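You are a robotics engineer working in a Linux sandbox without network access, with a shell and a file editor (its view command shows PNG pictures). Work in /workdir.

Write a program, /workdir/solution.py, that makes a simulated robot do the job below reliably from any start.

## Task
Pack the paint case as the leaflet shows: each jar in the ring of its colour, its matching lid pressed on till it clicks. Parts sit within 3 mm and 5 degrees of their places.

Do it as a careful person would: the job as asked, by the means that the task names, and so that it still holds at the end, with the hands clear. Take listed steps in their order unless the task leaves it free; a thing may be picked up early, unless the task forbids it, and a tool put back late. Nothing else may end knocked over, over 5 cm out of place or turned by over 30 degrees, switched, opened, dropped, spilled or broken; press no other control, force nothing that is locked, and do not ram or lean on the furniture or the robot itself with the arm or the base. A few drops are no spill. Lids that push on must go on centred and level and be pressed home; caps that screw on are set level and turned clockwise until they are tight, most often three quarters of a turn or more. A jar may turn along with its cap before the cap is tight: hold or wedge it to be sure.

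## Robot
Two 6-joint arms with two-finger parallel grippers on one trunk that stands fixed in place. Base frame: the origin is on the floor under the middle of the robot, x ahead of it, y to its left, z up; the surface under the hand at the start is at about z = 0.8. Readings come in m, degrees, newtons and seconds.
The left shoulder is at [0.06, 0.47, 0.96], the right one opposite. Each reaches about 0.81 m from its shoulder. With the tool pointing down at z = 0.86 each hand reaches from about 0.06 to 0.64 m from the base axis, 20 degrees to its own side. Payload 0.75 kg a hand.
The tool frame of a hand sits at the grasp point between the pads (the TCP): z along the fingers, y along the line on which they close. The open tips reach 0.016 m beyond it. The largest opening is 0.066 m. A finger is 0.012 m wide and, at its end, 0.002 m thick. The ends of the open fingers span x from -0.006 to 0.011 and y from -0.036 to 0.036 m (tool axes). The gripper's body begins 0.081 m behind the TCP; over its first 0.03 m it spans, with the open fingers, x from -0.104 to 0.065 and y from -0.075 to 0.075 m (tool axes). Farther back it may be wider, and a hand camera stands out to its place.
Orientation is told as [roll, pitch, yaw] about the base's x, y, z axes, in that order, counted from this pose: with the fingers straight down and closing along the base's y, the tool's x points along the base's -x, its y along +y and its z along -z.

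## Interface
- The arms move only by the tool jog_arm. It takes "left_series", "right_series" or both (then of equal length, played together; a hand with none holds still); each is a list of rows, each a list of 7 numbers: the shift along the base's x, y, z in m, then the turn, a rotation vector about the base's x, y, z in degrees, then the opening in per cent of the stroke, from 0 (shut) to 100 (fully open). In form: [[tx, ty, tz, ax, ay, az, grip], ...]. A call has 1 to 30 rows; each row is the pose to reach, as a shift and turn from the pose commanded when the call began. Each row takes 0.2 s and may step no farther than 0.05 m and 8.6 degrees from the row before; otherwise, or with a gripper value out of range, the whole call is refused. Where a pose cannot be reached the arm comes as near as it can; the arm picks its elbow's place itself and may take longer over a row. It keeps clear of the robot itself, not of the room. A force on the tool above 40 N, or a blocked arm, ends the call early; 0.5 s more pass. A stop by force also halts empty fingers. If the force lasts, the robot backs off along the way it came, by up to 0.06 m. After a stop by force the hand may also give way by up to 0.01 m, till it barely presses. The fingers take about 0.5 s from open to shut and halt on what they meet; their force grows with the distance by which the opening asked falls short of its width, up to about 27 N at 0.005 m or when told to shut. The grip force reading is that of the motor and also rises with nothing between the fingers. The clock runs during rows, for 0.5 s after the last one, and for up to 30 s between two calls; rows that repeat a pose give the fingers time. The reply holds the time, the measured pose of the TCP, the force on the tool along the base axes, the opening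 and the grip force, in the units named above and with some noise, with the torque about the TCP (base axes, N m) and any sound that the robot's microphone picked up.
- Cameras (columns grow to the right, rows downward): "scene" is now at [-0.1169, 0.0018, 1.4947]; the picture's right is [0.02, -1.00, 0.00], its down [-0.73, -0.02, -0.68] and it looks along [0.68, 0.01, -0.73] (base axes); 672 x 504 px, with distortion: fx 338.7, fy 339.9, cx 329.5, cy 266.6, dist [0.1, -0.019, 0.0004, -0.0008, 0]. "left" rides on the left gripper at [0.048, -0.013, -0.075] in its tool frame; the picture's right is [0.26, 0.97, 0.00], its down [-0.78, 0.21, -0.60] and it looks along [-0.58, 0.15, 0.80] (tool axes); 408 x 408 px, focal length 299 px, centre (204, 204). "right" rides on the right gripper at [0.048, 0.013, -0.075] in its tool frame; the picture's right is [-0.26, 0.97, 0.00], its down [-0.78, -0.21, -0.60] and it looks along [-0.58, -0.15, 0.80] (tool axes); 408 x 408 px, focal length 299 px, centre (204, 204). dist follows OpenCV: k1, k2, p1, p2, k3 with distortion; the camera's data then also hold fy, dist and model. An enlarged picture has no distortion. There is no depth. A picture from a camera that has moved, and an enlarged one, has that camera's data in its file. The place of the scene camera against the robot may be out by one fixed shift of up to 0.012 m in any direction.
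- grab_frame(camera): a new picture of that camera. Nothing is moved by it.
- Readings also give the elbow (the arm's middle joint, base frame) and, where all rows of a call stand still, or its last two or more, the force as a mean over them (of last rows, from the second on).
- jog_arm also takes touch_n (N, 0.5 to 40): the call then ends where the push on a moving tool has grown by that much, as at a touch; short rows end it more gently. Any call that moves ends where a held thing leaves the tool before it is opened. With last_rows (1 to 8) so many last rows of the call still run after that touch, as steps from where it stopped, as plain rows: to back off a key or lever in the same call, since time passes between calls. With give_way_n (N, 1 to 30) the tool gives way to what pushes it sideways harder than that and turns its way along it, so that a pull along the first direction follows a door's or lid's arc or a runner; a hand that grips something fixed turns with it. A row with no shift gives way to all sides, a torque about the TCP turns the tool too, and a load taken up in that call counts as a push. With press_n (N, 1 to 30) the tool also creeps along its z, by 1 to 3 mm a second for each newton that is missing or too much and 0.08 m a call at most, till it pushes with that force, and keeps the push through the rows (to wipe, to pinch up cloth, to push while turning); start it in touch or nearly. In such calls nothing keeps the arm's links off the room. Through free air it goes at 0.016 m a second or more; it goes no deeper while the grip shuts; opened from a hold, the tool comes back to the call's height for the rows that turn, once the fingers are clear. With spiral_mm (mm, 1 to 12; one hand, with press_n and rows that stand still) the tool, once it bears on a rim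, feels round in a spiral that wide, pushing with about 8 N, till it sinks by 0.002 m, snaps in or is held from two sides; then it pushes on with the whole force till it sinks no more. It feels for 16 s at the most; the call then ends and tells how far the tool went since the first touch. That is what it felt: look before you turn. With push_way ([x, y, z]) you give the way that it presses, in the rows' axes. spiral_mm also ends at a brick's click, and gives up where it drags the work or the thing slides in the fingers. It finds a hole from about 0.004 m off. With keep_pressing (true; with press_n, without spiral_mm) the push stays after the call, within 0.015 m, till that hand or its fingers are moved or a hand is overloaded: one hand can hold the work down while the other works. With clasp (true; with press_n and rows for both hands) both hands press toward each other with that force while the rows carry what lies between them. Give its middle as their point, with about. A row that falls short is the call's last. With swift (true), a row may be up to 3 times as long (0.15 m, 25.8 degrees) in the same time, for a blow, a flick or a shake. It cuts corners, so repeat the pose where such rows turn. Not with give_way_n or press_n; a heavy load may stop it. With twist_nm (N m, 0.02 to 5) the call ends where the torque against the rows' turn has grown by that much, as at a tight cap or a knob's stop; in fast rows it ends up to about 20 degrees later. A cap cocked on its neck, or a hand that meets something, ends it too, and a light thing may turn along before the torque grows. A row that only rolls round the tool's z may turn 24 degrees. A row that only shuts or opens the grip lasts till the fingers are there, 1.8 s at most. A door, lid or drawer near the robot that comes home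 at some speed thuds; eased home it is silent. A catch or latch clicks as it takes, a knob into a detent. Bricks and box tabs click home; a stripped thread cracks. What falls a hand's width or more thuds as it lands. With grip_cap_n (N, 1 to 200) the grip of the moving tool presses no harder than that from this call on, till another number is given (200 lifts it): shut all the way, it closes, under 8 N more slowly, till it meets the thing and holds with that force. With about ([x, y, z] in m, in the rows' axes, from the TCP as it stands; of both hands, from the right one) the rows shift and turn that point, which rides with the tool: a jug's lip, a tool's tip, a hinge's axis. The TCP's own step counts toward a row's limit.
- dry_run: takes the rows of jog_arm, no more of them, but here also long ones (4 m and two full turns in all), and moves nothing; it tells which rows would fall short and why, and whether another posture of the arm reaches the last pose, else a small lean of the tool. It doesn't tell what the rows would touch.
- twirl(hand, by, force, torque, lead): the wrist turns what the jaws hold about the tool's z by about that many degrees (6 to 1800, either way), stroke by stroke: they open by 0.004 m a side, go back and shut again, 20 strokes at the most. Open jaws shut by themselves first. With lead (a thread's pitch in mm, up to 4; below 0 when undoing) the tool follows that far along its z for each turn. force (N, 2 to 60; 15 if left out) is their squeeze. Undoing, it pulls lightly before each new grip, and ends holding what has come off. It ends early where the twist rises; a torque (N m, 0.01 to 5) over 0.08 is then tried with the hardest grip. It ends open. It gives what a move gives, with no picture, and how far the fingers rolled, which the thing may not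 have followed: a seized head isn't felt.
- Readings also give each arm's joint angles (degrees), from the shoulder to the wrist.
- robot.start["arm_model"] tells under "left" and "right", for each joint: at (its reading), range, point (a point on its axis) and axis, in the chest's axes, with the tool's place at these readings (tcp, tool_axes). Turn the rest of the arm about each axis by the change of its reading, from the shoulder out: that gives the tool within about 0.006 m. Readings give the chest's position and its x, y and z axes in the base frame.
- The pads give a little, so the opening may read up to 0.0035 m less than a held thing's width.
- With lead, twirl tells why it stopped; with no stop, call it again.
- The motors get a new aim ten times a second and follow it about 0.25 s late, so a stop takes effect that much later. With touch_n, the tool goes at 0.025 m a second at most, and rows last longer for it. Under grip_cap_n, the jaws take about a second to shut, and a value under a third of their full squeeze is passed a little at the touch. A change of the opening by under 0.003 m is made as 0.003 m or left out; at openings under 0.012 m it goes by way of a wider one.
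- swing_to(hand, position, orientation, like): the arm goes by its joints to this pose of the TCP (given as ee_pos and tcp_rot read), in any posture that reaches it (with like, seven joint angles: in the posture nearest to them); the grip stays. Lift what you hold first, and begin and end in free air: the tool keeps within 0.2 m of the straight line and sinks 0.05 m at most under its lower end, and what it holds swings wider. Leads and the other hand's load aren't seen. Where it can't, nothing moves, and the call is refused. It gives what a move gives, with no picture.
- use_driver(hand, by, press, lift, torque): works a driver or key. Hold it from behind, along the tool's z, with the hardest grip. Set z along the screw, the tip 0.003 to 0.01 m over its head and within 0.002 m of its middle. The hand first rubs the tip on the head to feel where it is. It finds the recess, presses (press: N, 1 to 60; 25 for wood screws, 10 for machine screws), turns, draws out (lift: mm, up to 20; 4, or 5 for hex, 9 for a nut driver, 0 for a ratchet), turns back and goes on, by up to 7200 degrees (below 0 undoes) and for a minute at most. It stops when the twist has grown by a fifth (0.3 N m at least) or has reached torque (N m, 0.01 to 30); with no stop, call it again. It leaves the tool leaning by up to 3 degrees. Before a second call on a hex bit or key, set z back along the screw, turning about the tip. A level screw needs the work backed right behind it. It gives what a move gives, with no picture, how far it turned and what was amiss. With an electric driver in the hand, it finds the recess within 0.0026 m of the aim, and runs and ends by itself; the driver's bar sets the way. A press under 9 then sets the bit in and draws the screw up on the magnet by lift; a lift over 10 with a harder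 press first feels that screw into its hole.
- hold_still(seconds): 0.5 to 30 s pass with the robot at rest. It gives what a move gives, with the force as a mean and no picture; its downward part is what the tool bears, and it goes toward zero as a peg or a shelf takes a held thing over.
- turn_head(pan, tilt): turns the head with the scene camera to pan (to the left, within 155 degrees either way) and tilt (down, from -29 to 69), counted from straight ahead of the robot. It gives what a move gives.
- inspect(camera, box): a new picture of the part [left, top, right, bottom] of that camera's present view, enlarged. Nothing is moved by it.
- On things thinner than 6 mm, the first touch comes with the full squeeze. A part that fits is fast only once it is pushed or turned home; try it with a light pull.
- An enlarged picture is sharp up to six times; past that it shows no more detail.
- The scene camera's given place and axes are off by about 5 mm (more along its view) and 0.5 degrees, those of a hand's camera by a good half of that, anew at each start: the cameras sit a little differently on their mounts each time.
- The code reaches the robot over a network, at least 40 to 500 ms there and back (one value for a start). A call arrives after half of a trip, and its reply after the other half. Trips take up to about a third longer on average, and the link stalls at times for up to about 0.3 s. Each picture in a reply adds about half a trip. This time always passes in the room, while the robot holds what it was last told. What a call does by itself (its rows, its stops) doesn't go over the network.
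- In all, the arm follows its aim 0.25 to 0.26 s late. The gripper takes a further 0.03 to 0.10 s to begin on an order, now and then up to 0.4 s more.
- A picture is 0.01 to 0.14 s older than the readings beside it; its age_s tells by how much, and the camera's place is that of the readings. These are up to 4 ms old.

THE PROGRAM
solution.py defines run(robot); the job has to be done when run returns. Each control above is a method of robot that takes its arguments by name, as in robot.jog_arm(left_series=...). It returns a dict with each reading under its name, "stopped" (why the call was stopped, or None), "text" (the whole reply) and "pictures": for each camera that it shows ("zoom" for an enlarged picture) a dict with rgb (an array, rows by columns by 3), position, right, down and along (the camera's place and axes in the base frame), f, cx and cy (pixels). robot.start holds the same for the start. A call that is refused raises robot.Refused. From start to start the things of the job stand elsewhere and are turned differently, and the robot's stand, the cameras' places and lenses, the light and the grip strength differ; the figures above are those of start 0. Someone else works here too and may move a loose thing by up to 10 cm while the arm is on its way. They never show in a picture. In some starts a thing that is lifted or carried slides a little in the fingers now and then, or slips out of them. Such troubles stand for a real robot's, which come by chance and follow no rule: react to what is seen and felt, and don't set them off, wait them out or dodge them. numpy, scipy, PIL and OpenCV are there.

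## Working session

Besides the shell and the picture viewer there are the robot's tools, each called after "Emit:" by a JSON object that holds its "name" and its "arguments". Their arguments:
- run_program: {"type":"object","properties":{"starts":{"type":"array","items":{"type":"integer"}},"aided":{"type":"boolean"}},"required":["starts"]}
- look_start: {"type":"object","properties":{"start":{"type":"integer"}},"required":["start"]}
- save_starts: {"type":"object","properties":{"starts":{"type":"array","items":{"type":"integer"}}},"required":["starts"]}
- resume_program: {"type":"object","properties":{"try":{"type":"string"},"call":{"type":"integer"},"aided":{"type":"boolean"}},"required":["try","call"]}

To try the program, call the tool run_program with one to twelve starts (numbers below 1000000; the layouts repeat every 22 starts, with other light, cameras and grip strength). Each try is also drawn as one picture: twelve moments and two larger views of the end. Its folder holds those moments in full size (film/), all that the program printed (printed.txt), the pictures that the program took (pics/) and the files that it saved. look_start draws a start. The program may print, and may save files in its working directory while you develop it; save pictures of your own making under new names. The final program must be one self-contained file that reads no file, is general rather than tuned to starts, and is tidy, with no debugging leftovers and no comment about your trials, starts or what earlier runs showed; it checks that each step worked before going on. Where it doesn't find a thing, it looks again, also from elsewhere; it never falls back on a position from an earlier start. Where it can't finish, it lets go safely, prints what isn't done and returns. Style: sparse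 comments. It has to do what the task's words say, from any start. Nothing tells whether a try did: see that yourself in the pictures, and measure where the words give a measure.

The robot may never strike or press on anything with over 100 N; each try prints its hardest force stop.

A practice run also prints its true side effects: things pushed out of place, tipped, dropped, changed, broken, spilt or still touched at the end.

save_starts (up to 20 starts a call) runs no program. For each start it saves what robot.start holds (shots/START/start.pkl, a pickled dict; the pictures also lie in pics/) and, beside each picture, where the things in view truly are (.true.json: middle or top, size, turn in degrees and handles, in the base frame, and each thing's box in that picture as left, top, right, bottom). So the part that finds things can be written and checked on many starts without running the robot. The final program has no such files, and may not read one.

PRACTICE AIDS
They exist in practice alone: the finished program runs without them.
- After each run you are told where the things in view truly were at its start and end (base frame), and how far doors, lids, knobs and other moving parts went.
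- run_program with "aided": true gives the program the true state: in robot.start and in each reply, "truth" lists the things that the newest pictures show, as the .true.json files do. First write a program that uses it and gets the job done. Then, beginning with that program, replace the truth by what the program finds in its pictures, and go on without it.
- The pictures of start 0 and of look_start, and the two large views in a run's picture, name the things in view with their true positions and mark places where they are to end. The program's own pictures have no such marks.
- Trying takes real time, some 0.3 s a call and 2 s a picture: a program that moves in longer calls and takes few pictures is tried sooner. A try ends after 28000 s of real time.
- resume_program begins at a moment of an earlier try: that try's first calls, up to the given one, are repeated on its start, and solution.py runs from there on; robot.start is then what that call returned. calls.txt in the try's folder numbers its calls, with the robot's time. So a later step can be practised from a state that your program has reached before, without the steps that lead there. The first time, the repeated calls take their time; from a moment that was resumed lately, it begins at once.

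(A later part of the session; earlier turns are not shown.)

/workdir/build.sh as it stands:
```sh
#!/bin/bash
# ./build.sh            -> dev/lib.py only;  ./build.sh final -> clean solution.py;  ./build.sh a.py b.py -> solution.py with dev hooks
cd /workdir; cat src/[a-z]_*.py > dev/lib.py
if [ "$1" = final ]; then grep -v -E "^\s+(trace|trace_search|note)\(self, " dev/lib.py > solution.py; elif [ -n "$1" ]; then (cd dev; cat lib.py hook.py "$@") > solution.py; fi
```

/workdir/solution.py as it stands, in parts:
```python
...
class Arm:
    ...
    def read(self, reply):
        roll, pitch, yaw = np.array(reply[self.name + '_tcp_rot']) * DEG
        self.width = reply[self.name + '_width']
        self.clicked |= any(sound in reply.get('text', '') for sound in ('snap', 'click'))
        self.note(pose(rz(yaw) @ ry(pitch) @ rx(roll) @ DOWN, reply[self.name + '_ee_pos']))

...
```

```bash
cd /workdir && cat src/j_job*
```

```text
# ---------------------------------------------------------------- the job

STEPS = [['pale divider'], ['dark divider'], ['muller'], ['bottle'], ['cup'], ['soap'],
         [c + ' jar' for c in RINGS], [c + ' lid' for c in RINGS]]
LID_SEAT = 37
# Heights above its place at which a part can catch on the way down, in mm.
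CATCHES = {'pale divider': [RIM - FLOOR], 'dark divider': [40, RIM - FLOOR, 20], 'tool': [40],
           'jar': [INSERT - FLOOR], 'lid': [46 - LID_SEAT]}


class Lost(Trouble):
    """A thing is not where it was believed to be."""


class Aim:
    """Where to try next to get a thing in, given where it has caught so far."""
    GRID = np.mgrid[-16:17, -16:17].reshape(2, -1).T * .25 * MM

    def __init__(self, place, play):
        self.place, self.play, self.drift = place, play, np.zeros(2)
        away = np.hypot(*self.GRID.T) / MM
        self.odds = np.exp(-away ** 2) + .15 * np.exp(-(away / 2.5) ** 2)

    def at(self, height):
        return shifted(self.place(), np.r_[self.GRID[self.odds.argmax()] - self.drift, height])

    def missed(self, B):
        miss = (B - self.place())[:2, 3]
        self.drift = np.clip(self.drift + .3 * (miss - self.GRID[self.odds.argmax()]), -MM, MM)
        self.odds = self.odds * (1 - .8 * np.exp(-((self.GRID - miss) ** 2).sum(1) / self.play ** 2))


class Packer(Cell):
    def __init__(self, robot):
        super().__init__(robot)
        self.route, self.origin, self.outlook, self.leeway = None, None, 0, 1.9 * MM
        self.mishaps = Trouble, robot.Refused, ValueError, IndexError, cv2.error

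    def jar_of(self, thing):
        return [self.things[thing.name.replace('lid', 'jar')]] if thing.kind == 'lid' else []

    def mate(self, thing):
        """The part in the case that a thing has to fit onto, if any."""
        mates = [self.things['pale divider']] if thing.name == 'dark divider' else self.jar_of(thing)
        return [t for t in mates if t.holder is self.case]

    def goal(self, thing):
        """Where a thing belongs. It goes by its mate, once that stands in the case."""
        word = thing.name.split()[0]
        xy = (CROSSING, 0) if thing.kind == 'divider' else BAYS.get(word) or RINGS[word]
        place = np.r_[xy, FLOOR + LID_SEAT * (thing.kind == 'lid')] * MM
        for mate in self.mate(thing):
            off = carry(mate.value, UP * mate.shape.hi[2] * .9)[:2] - place[:2]
            share, most = (1, 1.2 * MM) if thing.kind == 'lid' else (.7, .6 * MM)
            place[:2] += np.clip(share * off, -most, most)
        return self.case.pose @ pose(rz(np.pi / 2 * (word == 'dark')), place)

    def misfit(self, thing):
        """How far a thing is from its place: sideways, upward and in angle."""
        E = inv(self.goal(thing)) @ thing.pose
        shift = carry(E, thing.shape.middle) - thing.shape.middle
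        yaw = wrap(heading(E[:, 0]) * thing.turns) / max(thing.turns, 1)
        return np.hypot(*shift[:2]), shift[2], np.hypot(tilt(E), yaw)

    def placed(self, thing):
        if not thing.known or thing.holder in self.arms:
            return False
        aside, above, askew = self.misfit(thing)
        if thing.kind == 'lid':
            return aside < 3 * MM and above < 6 * MM and askew < 9 * DEG
        return (aside < (self.leeway if thing.kind == 'tool' else 2.6 * MM)
                and above < (3 if thing.kind == 'divider' else 5) * MM and askew < 4.5 * DEG)

    def done(self, thing):
        if thing.kind == 'lid':
            return thing.fast and thing.known and self.misfit(thing)[0] < 8 * MM
        return thing.fast or self.placed(thing)

    def snap(self, lid, clicked):
        for thing in [lid] + self.jar_of(lid):
            thing.fast = clicked

    # ------------------------------------------------------------ looking

    def begin(self):
        for arm in self.arms:
            self.calibrate(self.picture([self.robot.start['pictures'][arm.name]], arm))
            self.park(arm)
        for tilt_down in (50, 56, 44):
            self.aim_head(0, tilt_down)
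            self.survey()
            if self.find_case():
                break
        else:
            raise Trouble('the case was not found')
        self.balance(self.map)
        self.draw_map(self.map.shots)
        self.outset = self.map.thumbnail()
        self.take_stock(anew=False)
        for arm in self.arms:
            self.get_bearings(arm)
        for thing in self.things.values():
            if thing.grips and (not thing.known or self.doubtful(thing)):
                self.attempt(self.seek, thing)

    def aim_head(self, pan, tilt_down):
        self.robot.turn_head(pan=pan, tilt=tilt_down)
        self.overview = self.robot.grab_frame(camera='scene')['pictures']['scene']
        self.head.reset(camera_pose(self.overview), spread(8 * MM, .4 * DEG))

    def get_bearings(self, arm):
        """Learns the errors of an arm from views of the case."""
        sightings = 0
        for yaw in (15, 65, 40, -10, 90):
            point = carry(self.case.pose, np.array([-40 + 20 * arm.side, 0, INSERT]) * MM)
            pic = self.view(arm, point, arm.side * yaw * DEG)
            sightings += bool(self.observe(pic, self.case)[0])
            if sightings == 2:
                self.balance(pic)
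                return self.park(arm)
        raise Trouble(f'the {arm.name} camera does not show the case')

    def lose(self, thing):
        """Forgets where a thing is; if it was near its place, it may well be in it."""
        near = gap(thing.pose, self.goal(thing))[0] < .08
        thing.forget()
        thing.hints = [self.goal(thing)] * int(near)

    def doubtful(self, thing):
        return not thing.checked and (not thing.upright or thing.last is not None)

    def seek(self, thing):
        """Looks for a thing with the hands' cameras: where it seems to be, where it was, and along the table."""
        if thing.known:
            thing.hints, thing.holder, thing.known = [thing.pose] + thing.hints, None, False
        stray, spots = self.straying(thing), []
        along = [self.case.pose @ pose(None, (u, v, 0)) for u in (-.27, .25, -.42, .38, 0) for v in (-.06, .07)]
        likely = [B[:2, 3] for B in thing.hints] + ([] if thing.last is None else [thing.last])
        for xy in likely + [B[:2, 3] for B in sorted(along, key=stray)]:
            if all(np.linalg.norm(xy - other) > 50 * MM for other in spots):
                spots.append(xy)
        for xy in spots[:1] + spots:
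            arm = self.arms[int(xy[1] < 0)]
            self.park(self.other(arm))
            self.outlook = (self.outlook + 50) % 110
            if self.search(self.view(arm, np.r_[xy, TABLE + .02], arm.side * (self.outlook - 30) * DEG), thing):
                return
        thing.refuted += [B[:2, 3] for B in thing.hints[:1]]
        raise Lost(f'the {thing.name} was not found')

    def look(self, arm, thing, scene=True):
        """Checks the case and a thing in or over it, with the hand's camera and from above."""
        things = [self.case] + [mate for mate in self.mate(thing) if thing.holder is arm] + [thing]
        self.case.loosen([.2 * MM, .2 * MM, 0], [0, 0, .05 * DEG])
        if thing.holder is arm:
            thing.fade(1, self.slip(thing) * .1 ** 2)
        verdicts = [self.observe(self.hand_picture(arm), *things)]
        if scene or not all(verdicts[0]):
            verdicts.append(self.observe(self.scene_picture(thing.pose[:3, 3], .11), *things))
        if not any(v[0] for v in verdicts):
            raise Lost('the case is not where it was')
        if not any(v[-1] for v in verdicts):
            if thing.holder is not arm:
                self.lose(thing)
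            raise Lost(f'the {thing.name} is not to be seen')

    # ------------------------------------------------------------ taking

    def plan(self, thing):
        terrain = self.terrain(thing, *self.jar_of(thing))
        stops = [(self.goal(thing), 0)]
        route = Route(self.arms, thing, stops, terrain)
        held = thing.holder in self.arms
        if thing.kind != 'divider' and (route.next_stop(thing.holder) if held else route.start())[0] > RELAY + 1:
            if not held:
                self.survey()
            spots = self.spare_spots(thing, terrain, tilt(thing.pose) > 40 * DEG)
            route = Route(self.arms, thing, stops + spots, terrain)
        return route

    def spare_spots(self, thing, terrain, lying):
        """Poses on free wood in which a thing can be set down for a while, each with its cost."""
        reach = thing.shape.hi[0] + (12 if lying else 8) * MM
        u, v = np.mgrid[-.5:.51:.02, -.135:.1:.015].reshape(2, -1)
        outside = (abs(u) > .17 + reach) | (abs(v) > .085 + reach)
        rim = reach * np.array([rz(a)[0] for a in np.arange(12) * np.pi / 6])
        free = [(self.roughness(X[:2], reach + 6 * MM) + 2 * (terrain.far[terrain.cell(X + rim)] > 0).mean(), X[:2])
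                for X in carry(self.case.pose, np.c_[u, v, 0 * u][outside])
                if not terrain.wide[terrain.cell(X + rim)].any()]
        spots = []
        for rough, xy in sorted(free, key=lambda f: f[0]):
            if rough < 1 and all(np.linalg.norm(xy - other) > 45 * MM for _, other in spots):
                spots.append((rough, xy))
        turns = [(rz(heading(self.case.pose[:, 0]) + k * np.pi / 6), 0) for k in range(3 if thing.turns else 1)]
        turns += [(rz(k * np.pi / 4) @ rx(np.pi / 2), ROLLING * (thing.kind == 'lid')) for k in range(8 * lying)]
        turns += [(rx(np.pi), 0)] if lying and thing.reversible else []
        return [(resting(thing.shape, R, xy, TABLE), RELAY + rough + toll)
                for rough, xy in spots[:30] for R, toll in turns]

    def sight_for_grasp(self, arm, thing, number):
        """Sees a thing with the hand's camera and gives the tool's pose for a grasp of it."""
        pic = self.hand_picture(arm)
        near = [t for t in self.known(thing) if t.grips and not t.holder and gap(t.pose, thing.pose)[0] < .075]
        thing.fade(1, self.slip(thing) * .2 ** 2)
        if not self.observe(pic, thing, *near)[0]:
            thing.shunned.append(arm.pose)
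            thing.forget(refuted=not thing.checked)
            raise Lost(f'the {thing.name} is not where it was')
        if thing.upright or slant(thing.pose) < 6 * DEG:
            pivot, up = pose(None, thing.shape.middle * (1.8 if thing.kind == 'divider' else 1)), thing.pose[2, :3]
            thing.value = thing.value @ pivot @ pose(aligning(UP * np.sign(up[2]), up)) @ inv(pivot)
        costs, tools = rate(arm, thing, thing.pose, TAKE, self.terrain(thing, *self.jar_of(thing)))
        turns = np.array([gap(T, arm.pose)[1] for T in tools[number]])
        spin = np.argmin(costs[number] + 3 * turns)
        if costs[number, spin] > NEVER or turns[spin] > 45 * DEG:
            raise Trouble(f'the {thing.name} has to be taken in another way')
        return tools[number, spin]

    def approach(self, arm, thing, T, stages):
        """Brings the fingers to some millimetres short of a grasp, stage by stage, and notes what they bump into."""
        for short in stages:
            try:
                arm.straight(backed(T, short * MM), (8 if short > 20 else 5 if short else 2) * MM, free=short > 0)
                lag = (T - arm.pose)[:3, 3] @ T[:3, 2] - short * MM
            except Trouble:
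                lag = np.inf
            note(self, 'lag', thing, arm, short, lag)
            if lag > (8.5 if short > 20 or len(thing.bumps) > 3 else 5.5) * MM:
                thing.bumps.append(carry(arm.pose, hand_points(arm.width)[:16]))
                thing.shunned += [T] * (short > 0)
                thing.loosen(2 * MM, 3 * DEG)
                raise Trouble(f'something is in the way of the fingers at the {thing.name}')

    def fetch(self, thing):
        self.route = self.plan(thing)
        cost, arm, number = self.route.start()
        grasp = thing.grips[number]
        note(self, 'fetch', thing, arm, cost, grasp)
        if cost > 2 * CROWDED and not thing.checked:
            return self.seek(thing)
        if cost > BLOCKED:
            thing.forget(refuted=True)
            raise Lost(f'the {thing.name} is out of reach')
        self.park(self.other(arm))
        costs, tools = rate(arm, thing, thing.pose, TAKE, self.route.terrain)
        arm.grip = min(grasp.width + 2 * TAKE, OPEN)
        self.hover(arm, backed(tools[number, costs[number].argmin()], 60 * MM))
        for stages in ((50, 39, 28), (20, 13, 6, 0)) if cost > CROWDED else ((28,), (18, 6, 0)):
            T = self.sight_for_grasp(arm, thing, number)
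            self.approach(arm, thing, T, stages)
        note(self, 'grasp', thing, arm, T)
        if not arm.grips(grasp.width):
            empty = arm.width < arm.grip + 1.5 * MM
            arm.squeeze(grasp.width + 2 * TAKE)
            thing.shunned.append(T)
            if empty:
                thing.forget(refuted=True)
                raise Lost(f'the fingers found no {thing.name}')
            thing.loosen(3 * MM, 5 * DEG)
            raise Trouble(f'the fingers did not close well on the {thing.name}')
        self.origin = T @ inv(grasp.tool)
        overhung = not thing.holder and self.route.terrain.far[self.route.terrain.cell(T[:3, 3])] > TABLE + .098
        self.take(arm, thing, self.origin)
        arm.straight(raised(backed(arm.pose, 30 * MM), 15 * MM) if overhung else raised(arm.pose, 45 * MM), 5 * MM)
        self.check_hold(arm)
        thing.bumps = []
        thing.fade(1, self.slip(thing) * .3 ** 2)
        self.observe(self.hand_picture(arm), thing)

    def take(self, arm, thing, B):
        thing.put(B, spread(1 * MM, 1.2 * DEG), arm)
        thing.fast, thing.home = False, B if thing.home is None else thing.home
        arm.load, arm.hold, arm.tries = thing, arm.width, 0
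        arm.anchor(arm.slack)

    def hand_over(self, giver, B, tool, width):
        """Passes a fallen thing to the other hand, which takes it in the proper way."""
        thing, taker = giver.load, self.other(giver)
        note(self, 'meeting', thing, giver, B, tool)
        self.travel(giver, B @ inv(thing.value))
        self.check_hold(giver)
        if thing.kind == 'divider' and giver.tries < 4 and not self.check_notch(giver):
            return
        taker.grip = min(width + 2 * PASSING, OPEN)
        self.travel(taker, backed(thing.pose @ tool, 60 * MM))
        try:
            for short in (30, 15, 0):
                if not self.observe(self.hand_picture(taker), thing)[0]:
                    raise Trouble(f'the {taker.name} camera does not show the {thing.name}')
                taker.straight(backed(thing.pose @ tool, short * MM), 5 * MM)
            if not taker.grips(width):
                raise Trouble(f'the {taker.name} hand has missed the {thing.name}')
            giver.load = None
            self.take(taker, thing, taker.pose @ inv(tool))
        finally:
            thing.shunned += [taker.pose] * (not taker.load)
< truncated lines 299-320 >
...  return lead >= 0

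    def check_hold(self, arm):
        thing = arm.load
        if arm.width < max(arm.hold - 6 * MM, arm.grip + 1.5 * MM):
            arm.load = None
            self.lose(thing)
            raise Lost(f'the {thing.name} has slipped from the fingers')

    # ------------------------------------------------------------ putting

    def deliver(self, arm):
        thing = arm.load
        cost, stop, spin = self.route.next_stop(arm)
        if cost > NEVER or stop == 0 and cost > RELAY + 2:
            self.route = self.plan(thing)
            cost, stop, spin = self.route.next_stop(arm)
        note(self, 'deliver', thing, arm, cost, stop)
        arm.tries += 1
        weary = arm.tries > 3 and thing.kind != 'divider'
        by_hand = cost > self.route.by_hand[self.arms.index(arm)] and not weary
        if meeting := by_hand and self.route.meeting(arm, self.other(arm)):
            self.hand_over(arm, *meeting)
        elif cost > NEVER or weary:
            self.put_aside(arm)
            raise Trouble(f'the {thing.name} has to be taken in another way')
        elif stop == 0:
            self.insert(arm, lambda: self.goal(thing) @ spin)
        else:
            self.set_down(arm, self.route.stops[stop][0] @ spin)

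    def carry_to(self, arm, B, step=2.5 * MM, free=False):
        """Moves the held thing straight to a pose; returns how far above that it stays."""
        arm.straight(B @ inv(arm.load.value), step, free)
        self.check_hold(arm)
        return arm.load.pose[2, 3] - B[2, 3]

    def arrive(self, arm, B):
        arm.follow(arm.run_up(B @ inv(arm.load.value), -UP, 8 * MM))
        self.check_hold(arm)

    def set_down(self, arm, B, doubt=BOARD + 4 * MM):
        thing = arm.load
        self.travel(arm, raised(B, doubt + 18 * MM) @ inv(thing.value))
        self.check_hold(arm)
        self.observe(self.hand_picture(arm), self.case, thing)
        self.observe(self.scene_picture(thing.pose[:3, 3], .11), thing)
        self.arrive(arm, raised(B, doubt + 3 * MM))
        self.sink(arm, lambda: B, doubt)
        self.release(arm, None)
        if not self.observe(self.hand_picture(arm), thing)[0]:
            thing.forget()
            thing.hints = [B]
            raise Lost(f'the {thing.name} has not stayed where it was set down')

    def put_aside(self, arm):
        """Sets the held thing down on free wood or where it came from, even if it hangs lower than it seems to."""
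        thing, terrain = arm.load, self.terrain()
        stops = [(self.origin, RELAY + 1)] + self.spare_spots(thing, terrain, True)
        cost, stop, spin = best_stop(arm, stops, terrain)
        for doubt in (12, 45, 90):
            if arm.load and cost < NEVER:
                self.attempt(self.set_down, arm, stops[stop][0] @ spin, doubt * MM)

    def insert(self, arm, place):
        thing = arm.load
        aim = Aim(place, (.9 if thing.kind == 'divider' else 1.3) * MM)
        catches = np.array(CATCHES.get(thing.name) or CATCHES[thing.kind]) * MM
        self.travel(arm, aim.at(catches[0] + 14 * MM) @ inv(thing.value))
        self.check_hold(arm)
        self.look(arm, thing)
        arm.clicked = False
        for attempt in range(12):
            self.arrive(arm, aim.at(catches[0] + 4 * MM))
            if thing.kind == 'divider' or attempt % 2 == 0:
                self.look(arm, thing)
            if self.enter(arm, aim, catches):
                break
            self.carry_to(arm, raised(thing.pose, catches[0] + 6 * MM - self.misfit(thing)[1]), 4 * MM)
        else:
            thing.shunned.append(arm.pose)
            raise Trouble(f'the {thing.name} does not go in')
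        if thing.kind == 'lid':
            self.press(arm, 3, lambda: self.misfit(thing)[1])
        elif thing.kind == 'tool':
            self.centre(arm, place)
        else:
            self.sink(arm, place)
        self.release(arm, self.case)
        if thing.kind == 'lid':
            thing.put(raised(place(), 1.5 * MM), spread([.7 * MM, .7 * MM, 1.5 * MM], 2 * DEG), self.case)
            self.snap(thing, arm.clicked)
        elif thing.kind == 'tool':
            B = thing.pose
            standing = pose(aligning(B[:3, 2], UP) @ B[:3, :3], np.r_[B[:2, 3], place()[2, 3]])
            thing.put(standing, spread([1.3 * MM, 1.3 * MM, .3 * MM], [.3 * DEG, .3 * DEG, 1.5 * DEG]), self.case)
        self.look(arm, thing, scene=False)
        note(self, 'placed', thing, arm)

    def enter(self, arm, aim, catches):
        """Lowers the held thing gently past each edge on which it can catch; tells if it got by them all."""
        thing = arm.load
        self.arrive(arm, aim.at(catches[0] + 3 * MM))
        note(self, 'ready', thing, arm)
        for number, catch in enumerate(catches):
            # The dark divider's last catch is the notch; a miss there says nothing about the grooves.
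            aim, tries = (copy.copy(aim), 6) if number == 2 else (aim, 1)
            for again in range(tries):
                if again or self.misfit(thing)[1] > catch + 7 * MM:
                    self.carry_to(arm, aim.at(catch + 3 * MM), free=True)
                stuck = self.carry_to(arm, aim.at(catch - 3.5 * MM)) > 2 * MM
                note(self, 'peck', thing, arm, catch, stuck)
                if not stuck or arm.clicked:
                    break
                aim.missed(thing.pose)
            else:
                return False
            if thing.kind == 'divider' and catch < 30 * MM:
                thing.fade(1, self.slip(thing) * .2 ** 2)
                self.look(arm, thing)
                ends = carry(thing.pose, np.outer([-1, 1], [thing.shape.hi[0], 0, 0]))[:, 2]
                note(self, 'ends', thing, arm, ends - aim.at(catch)[2, 3])
                if ends.max() > aim.at(catch)[2, 3] - 1 * MM:
                    return False
        return True

    def sink(self, arm, place, doubt=4 * MM):
        """Lowers the held thing until it stands on ground that is no more than doubt above its place."""
        thing = arm.load
        target = height = thing.pose[2, 3] - place()[2, 3]
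        while True:
            target = max(target - 14 * MM, doubt - MM) if target > doubt + MM else target - 3 * MM
            lag, before = self.carry_to(arm, raised(place(), target)), height
            height = target + lag
            borne = lag > 1.2 * MM and (height < 1.5 * MM or before - height < .8 * MM)
            if height < doubt and borne or height < -5 * MM:
                break
            if lag > 10 * MM:
                raise Trouble(f'the {thing.name} is caught on the way down')
            if thing.kind == 'tool' and height > doubt + 3 * MM and before - height > 3 * MM:
                arm.anchor(arm.slack)
                target = height
        note(self, 'sunk', thing, arm)

    def centre(self, arm, place):
        """Sets a tool down until it stands in the middle of its compartment."""
        thing, drift = arm.load, np.zeros(3)
        for tolerance in np.array([1, 1.1, 1.2, 1.4, 1.6, np.inf]) * MM:
            self.sink(arm, lambda: shifted(place(), -drift))
            drift[:2] += .4 * (thing.pose - place())[:2, 3]
            thing.fade(1, self.slip(thing) * .3 ** 2)
            self.observe(self.hand_picture(arm), thing)
            note(self, 'foot', thing, arm)
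            if np.hypot(*(thing.pose - place())[:2, 3]) < tolerance:
                return
            for height in (5, 4):
                self.carry_to(arm, shifted(raised(place(), height * MM), -drift), free=True)

    def press(self, arm, most, above):
        """Pushes a lid straight down, harder and harder until it clicks, and eases off again."""
        start, lead, relaxed = arm.pose, np.zeros(6), arm.give(1)
        for force in range(3, most + 1, 4):
            if arm.clicked or above() < -3.5 * MM:
                break
            upright = arm.solve(raised(start, arm.pose[2, 3] - start[2, 3]))[0]
            lead += .6 * (upright - arm.q)
            aim = upright + lead + arm.give(force)
            reply = arm.jog([(arm.aim + aim) / 2, aim])
            note(self, 'press', arm.load, arm, force, above(), start, reply)
            if reply['stopped']:
                return
        aim = arm.q + relaxed
        arm.jog([arm.aim + (aim - arm.aim) * k / 3 for k in (1, 2, 3)])
        arm.slack = relaxed

    def press_home(self, lid):
        """Presses a lid that lies on its jar with the shut fingertips."""
        top = carry(lid.pose, UP * lid.shape.hi[2])
        turns = [pointing(yaw, lean) for yaw in np.arange(24) * np.pi / 12 for lean in np.arange(5) * 11 * DEG]
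        tools = np.array([pose(R, top - R @ FINGERTIP) for R in turns])
        terrain = self.terrain(lid, *self.jar_of(lid))
        costs = np.array([ease(arm, tools, 0, terrain, TABLE) for arm in self.arms]) + reluctance(lid, tools)
        a, k = np.unravel_index(costs.argmin(), costs.shape)
        arm, R = self.arms[a], turns[k]
        self.park(self.other(arm))
        arm.grip = 0
        self.hover(arm, raised(tools[k], 25 * MM))
        self.look(arm, lid)
        T = pose(R, carry(lid.pose, UP * lid.shape.hi[2]) - R @ FINGERTIP)
        for _ in range(2):
            arm.follow(arm.run_up(raised(T, 5 * MM), -UP, 8 * MM))
        arm.clicked = False
        arm.straight(raised(T, -1 * MM), 2 * MM, free=False)
        self.press(arm, 39, lambda: arm.pose[2, 3] - T[2, 3] + 4 * MM)
        arm.straight(raised(arm.pose, 30 * MM), 6 * MM)
        self.snap(lid, arm.clicked)
        lid.loosen(1 * MM, 2 * DEG)
        self.look(arm, lid)
        note(self, 'pressed', lid, arm)
        if not lid.fast:
            lid.shunned.append(T)
            raise Trouble(f'the {lid.name} has not clicked')

    def release(self, arm, holder):
        thing = arm.load
        thing.put(thing.pose, spread(1 * MM, 1.5 * DEG), holder)
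        arm.load, thing.checked = None, True
        arm.squeeze(arm.width + 2 * LET_GO + 1.5 * MM)
        arm.anchor(arm.slack)
        arm.straight(raised(backed(arm.pose, 20 * MM), 30 * MM), 6 * MM)

    # ------------------------------------------------------------ the whole

    def attempt(self, step, *arguments):
        """Takes a step. If it goes wrong, gets the hands clear, looks at the table if need be, and gives False."""
        try:
            step(*arguments)
            return True
        except self.mishaps as trouble:
            print(trouble)
            lost = isinstance(trouble, Lost)
        for arm in self.arms:
            try:
                if arm.pose[2, 3] < TABLE + .12:
                    arm.anchor(0 * arm.slack)
                    arm.straight(raised(arm.pose, 50 * MM), 6 * MM)
                if arm.load:
                    self.check_hold(arm)
            except self.mishaps:
                lost = True
        try:
            if lost:
                self.take_stock()
        except self.mishaps as trouble:
            print(trouble)
        return False

    def advance(self, thing):
        if not self.case.known:
            self.take_stock()
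        elif thing.holder in self.arms:
            self.deliver(thing.holder)
        elif not thing.known or self.doubtful(thing):
            self.seek(thing)
        elif self.placed(thing):
            self.press_home(thing)
        else:
            self.fetch(thing)

    def pack(self, thing):
        troubles = 0
        for _ in range(40):
            if self.done(thing) or troubles > 11:
                break
            troubles += (not self.attempt(self.advance, thing)) * (1 if thing.known else 3)
        if thing.holder in self.arms:
            self.attempt(self.put_aside, thing.holder)

    def easiest(self, things):
        """Of things that may go in any order: one with room around it, far places first."""
        def rank(thing):
            if not thing.known:
                return 2, 0
            route = Route(self.arms, thing, [(self.goal(thing), 0)], self.terrain(thing, *self.jar_of(thing)))
            picks = min(rate(arm, thing, thing.pose, TAKE, route.terrain)[0].min() for arm in self.arms)
            return int(picks > CROWDED or tilt(thing.pose) > 40 * DEG), -route.held.min()
        return min(things, key=rank) if len(things) > 1 else things[0]

    def pack_all(self):
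        for step in STEPS:
            things = [self.things[name] for name in step]
            things = [t for t in things if all(self.done(jar) for jar in self.jar_of(t))]
            while things := [t for t in things if not self.done(t)]:
                thing = self.easiest(things)
                self.pack(thing)
                things.remove(thing)
                if thing.kind == 'divider':
                    thing.fast = self.done(thing)
                if thing.holder in self.arms or thing.kind == 'divider' and not thing.fast:
                    return
            if step == ['soap']:
                self.attempt(self.review)
                for thing in self.things.values():
                    if thing.kind == 'tool' and thing.holder is self.case:
                        self.pack(thing)
                self.leeway = 2.7 * MM

    def review(self):
        """Looks over all that is in the case, from above and with a hand's camera."""
        for arm in self.arms:
            self.park(arm)
        packed = [t for t in self.known() if t.holder is self.case and (t.kind == 'lid' or not t.fast)]
        for thing in packed:
            thing.loosen([.6 * MM, .6 * MM, .3 * MM], [.4 * DEG, .4 * DEG, .6 * DEG])
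        self.case.loosen([1 * MM, 1 * MM, 0], [0, 0, .3 * DEG])
        verdicts = [self.observe(self.scene_picture(raised(self.case.pose, .03)[:3, 3], .19), self.case, *packed)]
        for arm, u in zip(self.arms, (-62, CROSSING)):
            point = carry(self.case.pose, np.array([u, 0, RIM]) * MM)
            if any(gap(t.pose, pose(None, point))[0] < .08 for t in packed):
                verdicts.append(self.observe(self.view(arm, point, arm.side * 30 * DEG), self.case, *packed))
                self.park(arm)
        for thing, *seen in list(zip([self.case] + packed, *verdicts))[1:]:
            note(self, 'review', thing, self.arms[0])
            if False in seen and True not in seen:
                self.lose(thing)

    def undone(self):
        return [name for step in STEPS for name in step if not self.done(self.things[name])]

    def work(self):
        self.begin()
        for _ in range(3):
            self.pack_all()
            if any(arm.load for arm in self.arms):
                break
            self.attempt(self.review)
            if not self.undone():
                break


def run(robot):
    packer = Packer(robot)
    for step in [packer.work] + [functools.partial(packer.park, arm) for arm in packer.arms]:
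        try:
            step()
        except packer.mishaps as trouble:
            print(trouble)
    print('Not done: ' + ', '.join(packer.undone()) if packer.undone() else 'The case is packed.')
```

```bash
cd /workdir && sed -n 296,324p src/j_job.py && cat src/h_plan.py
```

```text
            self.take(taker, thing, taker.pose @ inv(tool))
        finally:
            thing.shunned += [taker.pose] * (not taker.load)
            empty = giver if taker.load else taker
            empty.squeeze(empty.width + 3 * TAKE)
            empty.anchor(empty.slack)
            empty.straight(backed(empty.pose, 60 * MM), 6 * MM)
            self.park(empty)
        self.check_hold(taker)
        thing.fade(1, self.slip(thing) * .3 ** 2)
        self.observe(self.hand_picture(taker), thing)

    def check_notch(self, arm):
        """Tells if the held divider's notch is where it is believed to be; if not, puts the belief right."""
        thing, lead = arm.load, 0
        for pic in self.hand_picture(arm), self.scene_picture(carry(thing.pose, thing.shape.middle), .09):
            thing.fade(1, self.slip(thing) * .3 ** 2)
            self.observe(pic, thing)
            T = inv(self.eye(pic)[0]) @ thing.pose
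            sight = self.sight(pic, thing, T)
            lead += sight.notched(T) - sight.notched(overturned(thing.shape, T))
            note(self, 'notch', thing, arm, lead)
        if lead < 0:
            thing.put(overturned(thing.shape, thing.pose), spread(1 * MM, 1.2 * DEG), arm)
        return lead >= 0

    def check_hold(self, arm):
        thing = arm.load
        if arm.width < max(arm.hold - 6 * MM, arm.grip + 1.5 * MM):


# ---------------------------------------------------------------- planning

NEVER, BLOCKED, ROLLING, HANDOVER, CROWDED, RELAY = 1e3, 70, 24, 8, 6, 3
TAKE, LET_GO, PASSING = 6 * MM, 4 * MM, 11 * MM
LEANS = np.array([0] + [sign * a for a in (8, 16, 24, 32, 40, 48, 56, 70, 80, 90, 100, 112) for sign in (1, -1)]) * DEG


class Terrain:
    """The heights of what stands on the table, widened by three margins."""
    CELL, LAYER, CORNER, CELLS = 2 * MM, 15 * MM, np.array([0, -.9]), np.array([480, 900])

    def __init__(self, clouds):
        z = np.zeros(self.CELLS, np.float32)
        for X in clouds:
            np.maximum.at(z, self.cell(X), X[:, 2])
        self.tight, self.wide, self.far = (
            cv2.dilate(z, cv2.getStructuringElement(cv2.MORPH_ELLIPSE if n > 3 else cv2.MORPH_RECT, (n, n)))
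            for n in (3, 9, 25))

    def cell(self, X):
        ij = ((X[..., :2] - self.CORNER) / self.CELL).astype(int)
        return tuple(np.moveaxis(np.clip(ij, 0, self.CELLS - 1), -1, 0))

    def depth(self):
        """For each layer of height, how far sideways a cell lies inside what stands there."""
        return np.array([cv2.distanceTransform((self.wide > TABLE + k * self.LAYER).astype(np.uint8), cv2.DIST_L2, 3)
                         for k in range(8)]) * self.CELL

    def shortfall(self, X):
        """How much higher these points would have to be to clear all that stands near them."""
        return (np.maximum(self.far[self.cell(X)], TABLE + .03) - X[..., 2]).max()

    def cost(self, T, width, ground):
        """How badly the gripper crowds things at these poses."""
        P = hand_points(width)
        X = P @ T[:, :3, :3].transpose(0, 2, 1) + T[:, None, :3, 3]
        cell, z, body = self.cell(X), X[..., 2], P[:, 2] < -.065
        hard = np.where(body, self.wide[cell] + 3 * MM, self.tight[cell]) - z
        layer = np.clip((z - TABLE) / self.LAYER, 0, 7).astype(int)
        hard = np.minimum(hard, self.depth[(layer, *cell)] - 5 * MM * ~body)
        soft = np.where(body, self.far[cell] + 12 * MM, self.wide[cell] + 2 * MM) - z
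        low = (ground + np.where(body, 12 * MM, 1 * MM) - z).max(1)
        hard = np.maximum(hard.max(1), 3 * low)
        return (ramp(soft.max(1), 0, 10 * MM) * 1.5 + ramp(low, -1.5 * MM, 0) * .3 + (low > 2.5 * MM) * NEVER
                + (hard > 0) * (CROWDED + 1000 * hard))


def strain(arm, T):
    """How awkward these tool poses are for an arm."""
    q, span = arm.solve(T)
    inside = ((q > RANGES[:, 0] + 5 * DEG) & (q < RANGES[:, 1] - 5 * DEG)).all(-1)
    ok = inside & (span < STRETCH - .002) & (span > .22) & (q[..., 4] > 10 * DEG) & (abs(q[..., 3]) < 130 * DEG)
    lean = np.arccos(np.clip(-T[..., 2, 2], -1, 1))
    return (NEVER * ~ok + 1.5 * ramp(span, .545, STRETCH) ** 2 + 2 * ramp(q[..., 4], 35 * DEG, 10 * DEG) ** 2
            + .3 * (q[..., 5] / np.pi) ** 2 + (q[..., 5] / np.pi) ** 8 + .4 * (lean / (30 * DEG)) ** 2)


def backed(T, distance):
    return shifted(T, -T[..., :3, 2] * distance)


def spins(thing):
    n = thing.turns or 36
    return np.array([pose(rz(2 * np.pi * k / n)) for k in range(n)])


def levelled(thing, B):
    """A round thing's pose, turned about its axis so that its y lies level."""
    return B if thing.turns or slant(B) < DEG else B @ pose(rz(heading(B[2])))


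def ground_under(thing, B):
    """How high the wood beside a resting thing may be: one that leans does so on a board's edge."""
    lowest = carry(B, thing.shape.cloud)[:, 2].min()
    if thing.kind == 'divider':
        return min(lowest, TABLE + BOARD) - 2 * MM
    return lowest + (BOARD - MM) * (slant(B) > 7 * DEG)


class Grasp:
    """A way to hold a thing, but for a turn about the thing's axis. A frame makes it one for a fallen thing."""

    def __init__(self, along, height, width, penalty, lean, frame=None):
        R = pointing(0, lean)
        self.tool = pose(R, np.array([along, 0, height]) * MM - R @ PINCH)
        self.width, self.makeshift = width * MM, frame is not None
        if self.makeshift:
            self.tool = frame @ self.tool
        self.cost = penalty + .3 * min(abs(lean) / (30 * DEG), 2) ** 2


def ease(arm, T, opening, terrain, ground):
    """The cost of bringing the gripper to each of these poses."""
    cost = np.maximum(strain(arm, T), strain(arm, raised(backed(T, 25 * MM), 20 * MM)) - .5) + 3 * T[..., 2, 1] ** 2
    ok = cost < NEVER
    if ok.any():
        cost[ok] += terrain.cost(T[ok], min(opening, OPEN), ground)
    return cost


def reluctance(thing, T):
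    """The cost of turning the tool in a way that has gone wrong with this thing before."""
    return sum(1.2 * ramp((T[..., :3, :3] * S[:3, :3]).sum((-2, -1)), 2.2, 3) for S in thing.shunned[-3:])


def rate(arm, thing, B, margin, terrain):
    """The cost of each grasp, in each of its spins, of a thing that rests at B; and the tool's poses."""
    tools = levelled(thing, B) @ spins(thing) @ np.array([g.tool for g in thing.grips])[:, None]
    widths, costs = np.array([g.width for g in thing.grips]), np.zeros(tools.shape[:2])
    for width in set(widths):
        costs[widths == width] = ease(arm, tools[widths == width], width + 2 * margin, terrain, ground_under(thing, B))
    return costs + reluctance(thing, tools), tools


def best_stop(arm, stops, terrain):
    """Of some poses with their tolls, the cheapest for the thing as it is held: its cost, number and spin."""
    thing = arm.load
    opening, total = arm.width + 2 * LET_GO, np.zeros((len(stops), len(spins(thing))))
    for k, (B, toll) in enumerate(stops):
        T = B @ spins(thing) @ inv(thing.value)
        total[k] = toll + reluctance(thing, T) + ease(arm, T, opening, terrain, ground_under(thing, B) - 1.5 * MM)
    stop, spin = np.unravel_index(total.argmin(), total.shape)
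    return total.min(), stop, spins(thing)[spin]


class Route:
    """The cheapest way for a thing to the first of some stops; at the others it may be set down and taken anew."""

    def __init__(self, arms, thing, stops, terrain):
        self.arms, self.thing, self.stops, self.terrain = arms, thing, stops, terrain
        self.own = np.array([g.cost for g in thing.grips])
        rates = np.array([[rate(arm, thing, B, LET_GO, terrain)[0].min(1) for arm in arms] for B, _ in stops])
        tolls = np.array([toll for _, toll in stops])
        self.resting = np.where(np.arange(len(stops)) == 0, 0, np.inf)
        for _ in range(4):
            self.held = (rates + self.resting[:, None, None]).min(0)
            self.resting[1:] = (tolls + (rates + self.own + self.held).min((1, 2)))[1:]
        toll = HANDOVER if thing.kind == 'divider' else HANDOVER + 2 * CROWDED if thing.reversible else np.inf
        in_the_way = np.array([thing.reversible and g.tool[2, 2] < .3 for g in thing.grips])
        for _ in range(2):
            self.by_hand = (self.own + self.held).min(1)[::-1] + toll
            self.held = np.minimum(self.held, self.by_hand[:, None] + NEVER * in_the_way)

    def start(self):
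        """The cost of the whole way from where the thing rests, the arm that takes it and the grasp's number."""
        total = self.own + self.held + [rate(arm, self.thing, self.thing.pose, TAKE, self.terrain)[0].min(1)
                                        for arm in self.arms]
        a, g = np.unravel_index(total.argmin(), total.shape)
        return total.min(), self.arms[a], g

    def next_stop(self, arm):
        return best_stop(arm, [(B, rest) for (B, _), rest in zip(self.stops, self.resting)], self.terrain)

    def meeting(self, giver, taker):
        """A pose in the air at which the thing can change hands; the taker's tool in its frame, and the width there."""
        thing, hold, goal = self.thing, inv(self.thing.value), self.stops[0][0]
        if thing.shape.round:
            turns = [rx(roll * DEG) @ S[:3, :3] for roll in (65, 90, 115) for S in spins(thing)[::3]]
        else:
            turns = [ry(pitch * DEG) @ rx(roll * DEG) for pitch in (-15, 0, 15) for roll in (-45, -25, 0, 25, 45)]
        places = np.array([pose(rz(yaw * DEG) @ R, (x, y, TABLE + .19 + .04 * thing.shape.round))
                           for yaw in range(0, 360, 15) for R in turns for x in (.32, .4, .46) for y in (-.05, .05)])

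        def effort(arm, T, opening):
            return ease(arm, T, opening, self.terrain, TABLE + .1) + strain(arm, backed(T, 70 * MM)) / 4

        giving = effort(giver, places @ hold, OPEN)
        giving += 3 * ramp(goal[0, 3] - places[:, 0, 3], .05, .2)  # over the table, in case it slips
        easiest = np.argsort(giving)[:400]
        places, giving = places[easiest], giving[easiest]
        hand, found = KDTree(carry(hold, hand_points(giver.width + 2 * TAKE))), []
        for grasp, onward in zip(thing.grips, self.own + self.held[self.arms.index(taker)]):
            opening = min(grasp.width + 2 * PASSING, OPEN)
            for tool in () if grasp.makeshift else spins(thing)[::1 + 2 * thing.shape.round] @ grasp.tool:
                clear = hand.query(carry(tool, hand_points(opening)))[0].min()
                if clear > (18 if thing.shape.round else 24) * MM:
                    costs = (giving + effort(taker, places @ tool, opening) + reluctance(thing, places @ tool)
                             + onward + 2 * ramp(clear, 45 * MM, 24 * MM))
                    found += [(costs[k], places[k], tool, grasp.width) for k in [costs.argmin()] if costs[k] < BLOCKED]
        return min(found, key=lambda f: f[0])[1:] if found else None
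```

```bash
cd /workdir && ./build.sh flat3.py && python3 -c "import ast;ast.parse(open('solution.py').read())" && python3 dev/unused.py; cat dev/hook.py | head -80
```

```text
unused def __getattr__
unused const SHORT
stored never loaded set()
undefined {'builtins', 'pickle', 'time'}
long [2374, 2385, 2388, 2389, 2397, 2398, 2404, 2409, 2412, 2414, 2415, 2419, 2433, 2441, 2442, 2451, 2457, 2466, 2469] lines 2482


# ---- dev hook
import pickle, time
np.set_printoptions(precision=2, suppress=True, linewidth=170)
LOG = open('log.stream', 'wb')
import builtins
TXT = open('log.txt', 'w'); SHORT = []
def print(*a):
    line = ' '.join(map(str, a)); TXT.write(line + '\n'); TXT.flush()
    if __name__ == 'sol': builtins.print(line)
    elif line[0] not in ' [': builtins.print(line[:110])
class Logged:
    def __init__(s, robot):
        s.robot = robot; s.start = robot.start; s.Refused = robot.Refused; s.n = 0; s.truth = {}; s.clock = 0
        s.keep('start', {}, s.start)
    def keep(s, name, k, r):
        (__name__ == 'sol' or pickle.dump((name, k, r), LOG)); s.clock = r.get('clock', s.clock)
        for t in r.get('truth', []):
            n = t['name']
            for w in (' pigment', 'teal stone ', 'brown binder ', 'white mixing ', 'pink brush ', 'beech paint '): n = n.replace(w, '')
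            s.truth[n.replace('jar lid', 'lid')] = dict(t, call=s.n)
    def __getattr__(s, name):
        def f(**k):
            r = getattr(s.robot, name)(**k); s.n += 1; s.keep(name, k, r); return r
        return f
def dump(): LOG.flush()
VERB = [1]; SAVE = [0]
def trace(cell, pic, thing, sight, T, d, S, share, there):
    R = cell.robot; T2 = T @ twist(d)
    if VERB[0] > 1 or (VERB[0] and not there):
        print(f'   [{R.n}] {pic.arm.name if pic.arm else "scene"} {thing.name} share {share:.2f} paint {sight.painted(T2):.2f} d', d[:3] * 1e3, d[3:] / DEG, f'mah {np.sqrt(d @ np.linalg.solve(S, d)):.1f}', '' if there else 'LOST', '' if there or not len(sight.skin(T2)[0]) else np.percentile(pic.colour(sight.skin(T2)[0]), [20, 50, 80], axis=0).T.ravel())
    if SAVE[0]:
        k = 2 if pic.arm else 1
        if not hasattr(pic, 'dbg'): pic.dbg = cv2.resize((np.clip(pic.rgb, 0, 1) ** .7 * 255).astype('u1'), None, fx=k, fy=k, interpolation=cv2.INTER_CUBIC)[..., ::-1].copy(); pic.n = R.n
        for u in sight.outline(T2, 1500)[1]: cv2.circle(pic.dbg, tuple(((u * k - .5) * 16).astype(int)), 11, (255, 255, 0) if there else (0, 0, 255), -1, cv2.LINE_AA, 4)
        cv2.imwrite(f'ov_{pic.n:04d}.jpg', pic.dbg)
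def err(A, B):
    "A relative to B: world shift mm, world turn deg"
    return np.r_[(A[:3, 3] - B[:3, 3]) * 1e3, rotvec(A[:3, :3] @ B[:3, :3].T) / DEG]
def true_pose(R, name):
    t = R.truth[name]; return pose(rz(t['yaw'] * DEG), [*t['centre'][:2], t['foot_top_z'][0]])
def trace_search(cell, thing, found, pic):
    f = sorted([(round(float(m), 2), round(tilt(B) / DEG), tuple((B[:2, 3] * 1e3).round().astype(int).tolist())) for m, B in found], reverse=True)
    if not f or f[0][0] < .5 or cell.robot.n > 20: print('  search', pic.arm.name[0] if pic.arm else 's', thing.name, f[:3])
def true_off(cell, thing):
    "true middle of the thing in the case frame, from its goal"
    R = cell.robot
    if thing.name not in R.truth or 'case' not in R.truth: return ''
    t = R.truth[thing.name]; C = true_pose(R, 'case'); G = inv(cell.case.pose) @ cell.goal(thing)
    return f"true@{t['call']} {(carry(inv(C), np.array(t['centre'])) - carry(G, thing.shape.middle)) * 1e3} tilt {t['tilt']}"
def note(cell, what, thing, arm, *a):
    n = cell.robot.n
    def off():
        G = cell.goal(thing); E = inv(cell.case.pose[:, :] ) @ thing.pose; G = inv(cell.case.pose) @ G; e = err(E, G)
        e[3:5] = np.cross(UP, E[:3, 2])[:2] / DEG; e[5] = wrap((heading(E[:, 0]) - heading(G[:, 0])) * thing.turns) / max(thing.turns, 1) / DEG
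        return e
    lean = np.arccos(-arm.pose[2, 2].clip(-1, 1)) / DEG
    if what == 'fetch': s = f'{arm.name} cost {a[0]:.1f} lean {np.arccos(-a[1].tool[2, 2]) / DEG:.0f} pinch {carry(a[1].tool, PINCH) * 1e3} tilt {tilt(thing.pose) / DEG:.0f} stops {len(cell.route.stops)} t={time.time() - T0:.0f} clock={cell.robot.clock:.0f}'
    elif what == 'grasp': s = f'{err(arm.pose, a[0])} lean {lean:.0f} z {thing.pose[2, 3]:.4f}'
    elif what == 'deliver': s = f'cost {a[0]:.1f} stop {a[1]} w {arm.width * 1e3:.1f} ' + (str(cell.route.stops[a[1]][0][:3, 2:].T.ravel()) if a[1] else '')
    elif what == 'press': s = f'F {a[0]} above {a[1] * 1e3:.1f} drift {err(arm.pose, a[2])} read {a[3][arm.name + "_wrist_force"]} {arm.clicked} {a[3]["stopped"] or ""}'
    elif what == 'swing':
        if len(a[0]) == 1: return
        s = ' '.join(f'{m:.2f}/{w:.2f}' for m, w, _ in a[0])
    elif what == 'meeting': s = f'{arm.name} at {a[0][:3, 3]} up {a[0][:3, 2]} long {a[0][:3, 0]} giver z {(a[0] @ inv(thing.value))[:3, 2]} taker z {(a[0] @ a[1])[:3, 2]} pinch {carry(a[1], PINCH) * 1e3}'
    elif what == 'lag':
        if abs(a[1]) < .003: return
        s = f'{a[0]} {a[1] * 1e3:.1f}'
    elif what == 'notch': s = f'lead {a[0]:.1f}'
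    elif what == 'ends': s = f'{a[0] * 1e3} {off()}'
    elif what == 'peck': s = f'{a[0] * 1e3:.0f} {"STUCK" if a[1] else "ok"} {off()}'
    elif what == 'ready': s = f'{off()} lean {lean:.0f}'
    else: s = f'{off()} {true_off(cell, thing)}'
    print(('' if what == 'fetch' else '  ') + f'[{n}] {what} {thing.name if thing else ""} {s}')
T0 = time.time(); _run = run
def run(robot):
    R = Logged(robot)
    try: _run(R)
```

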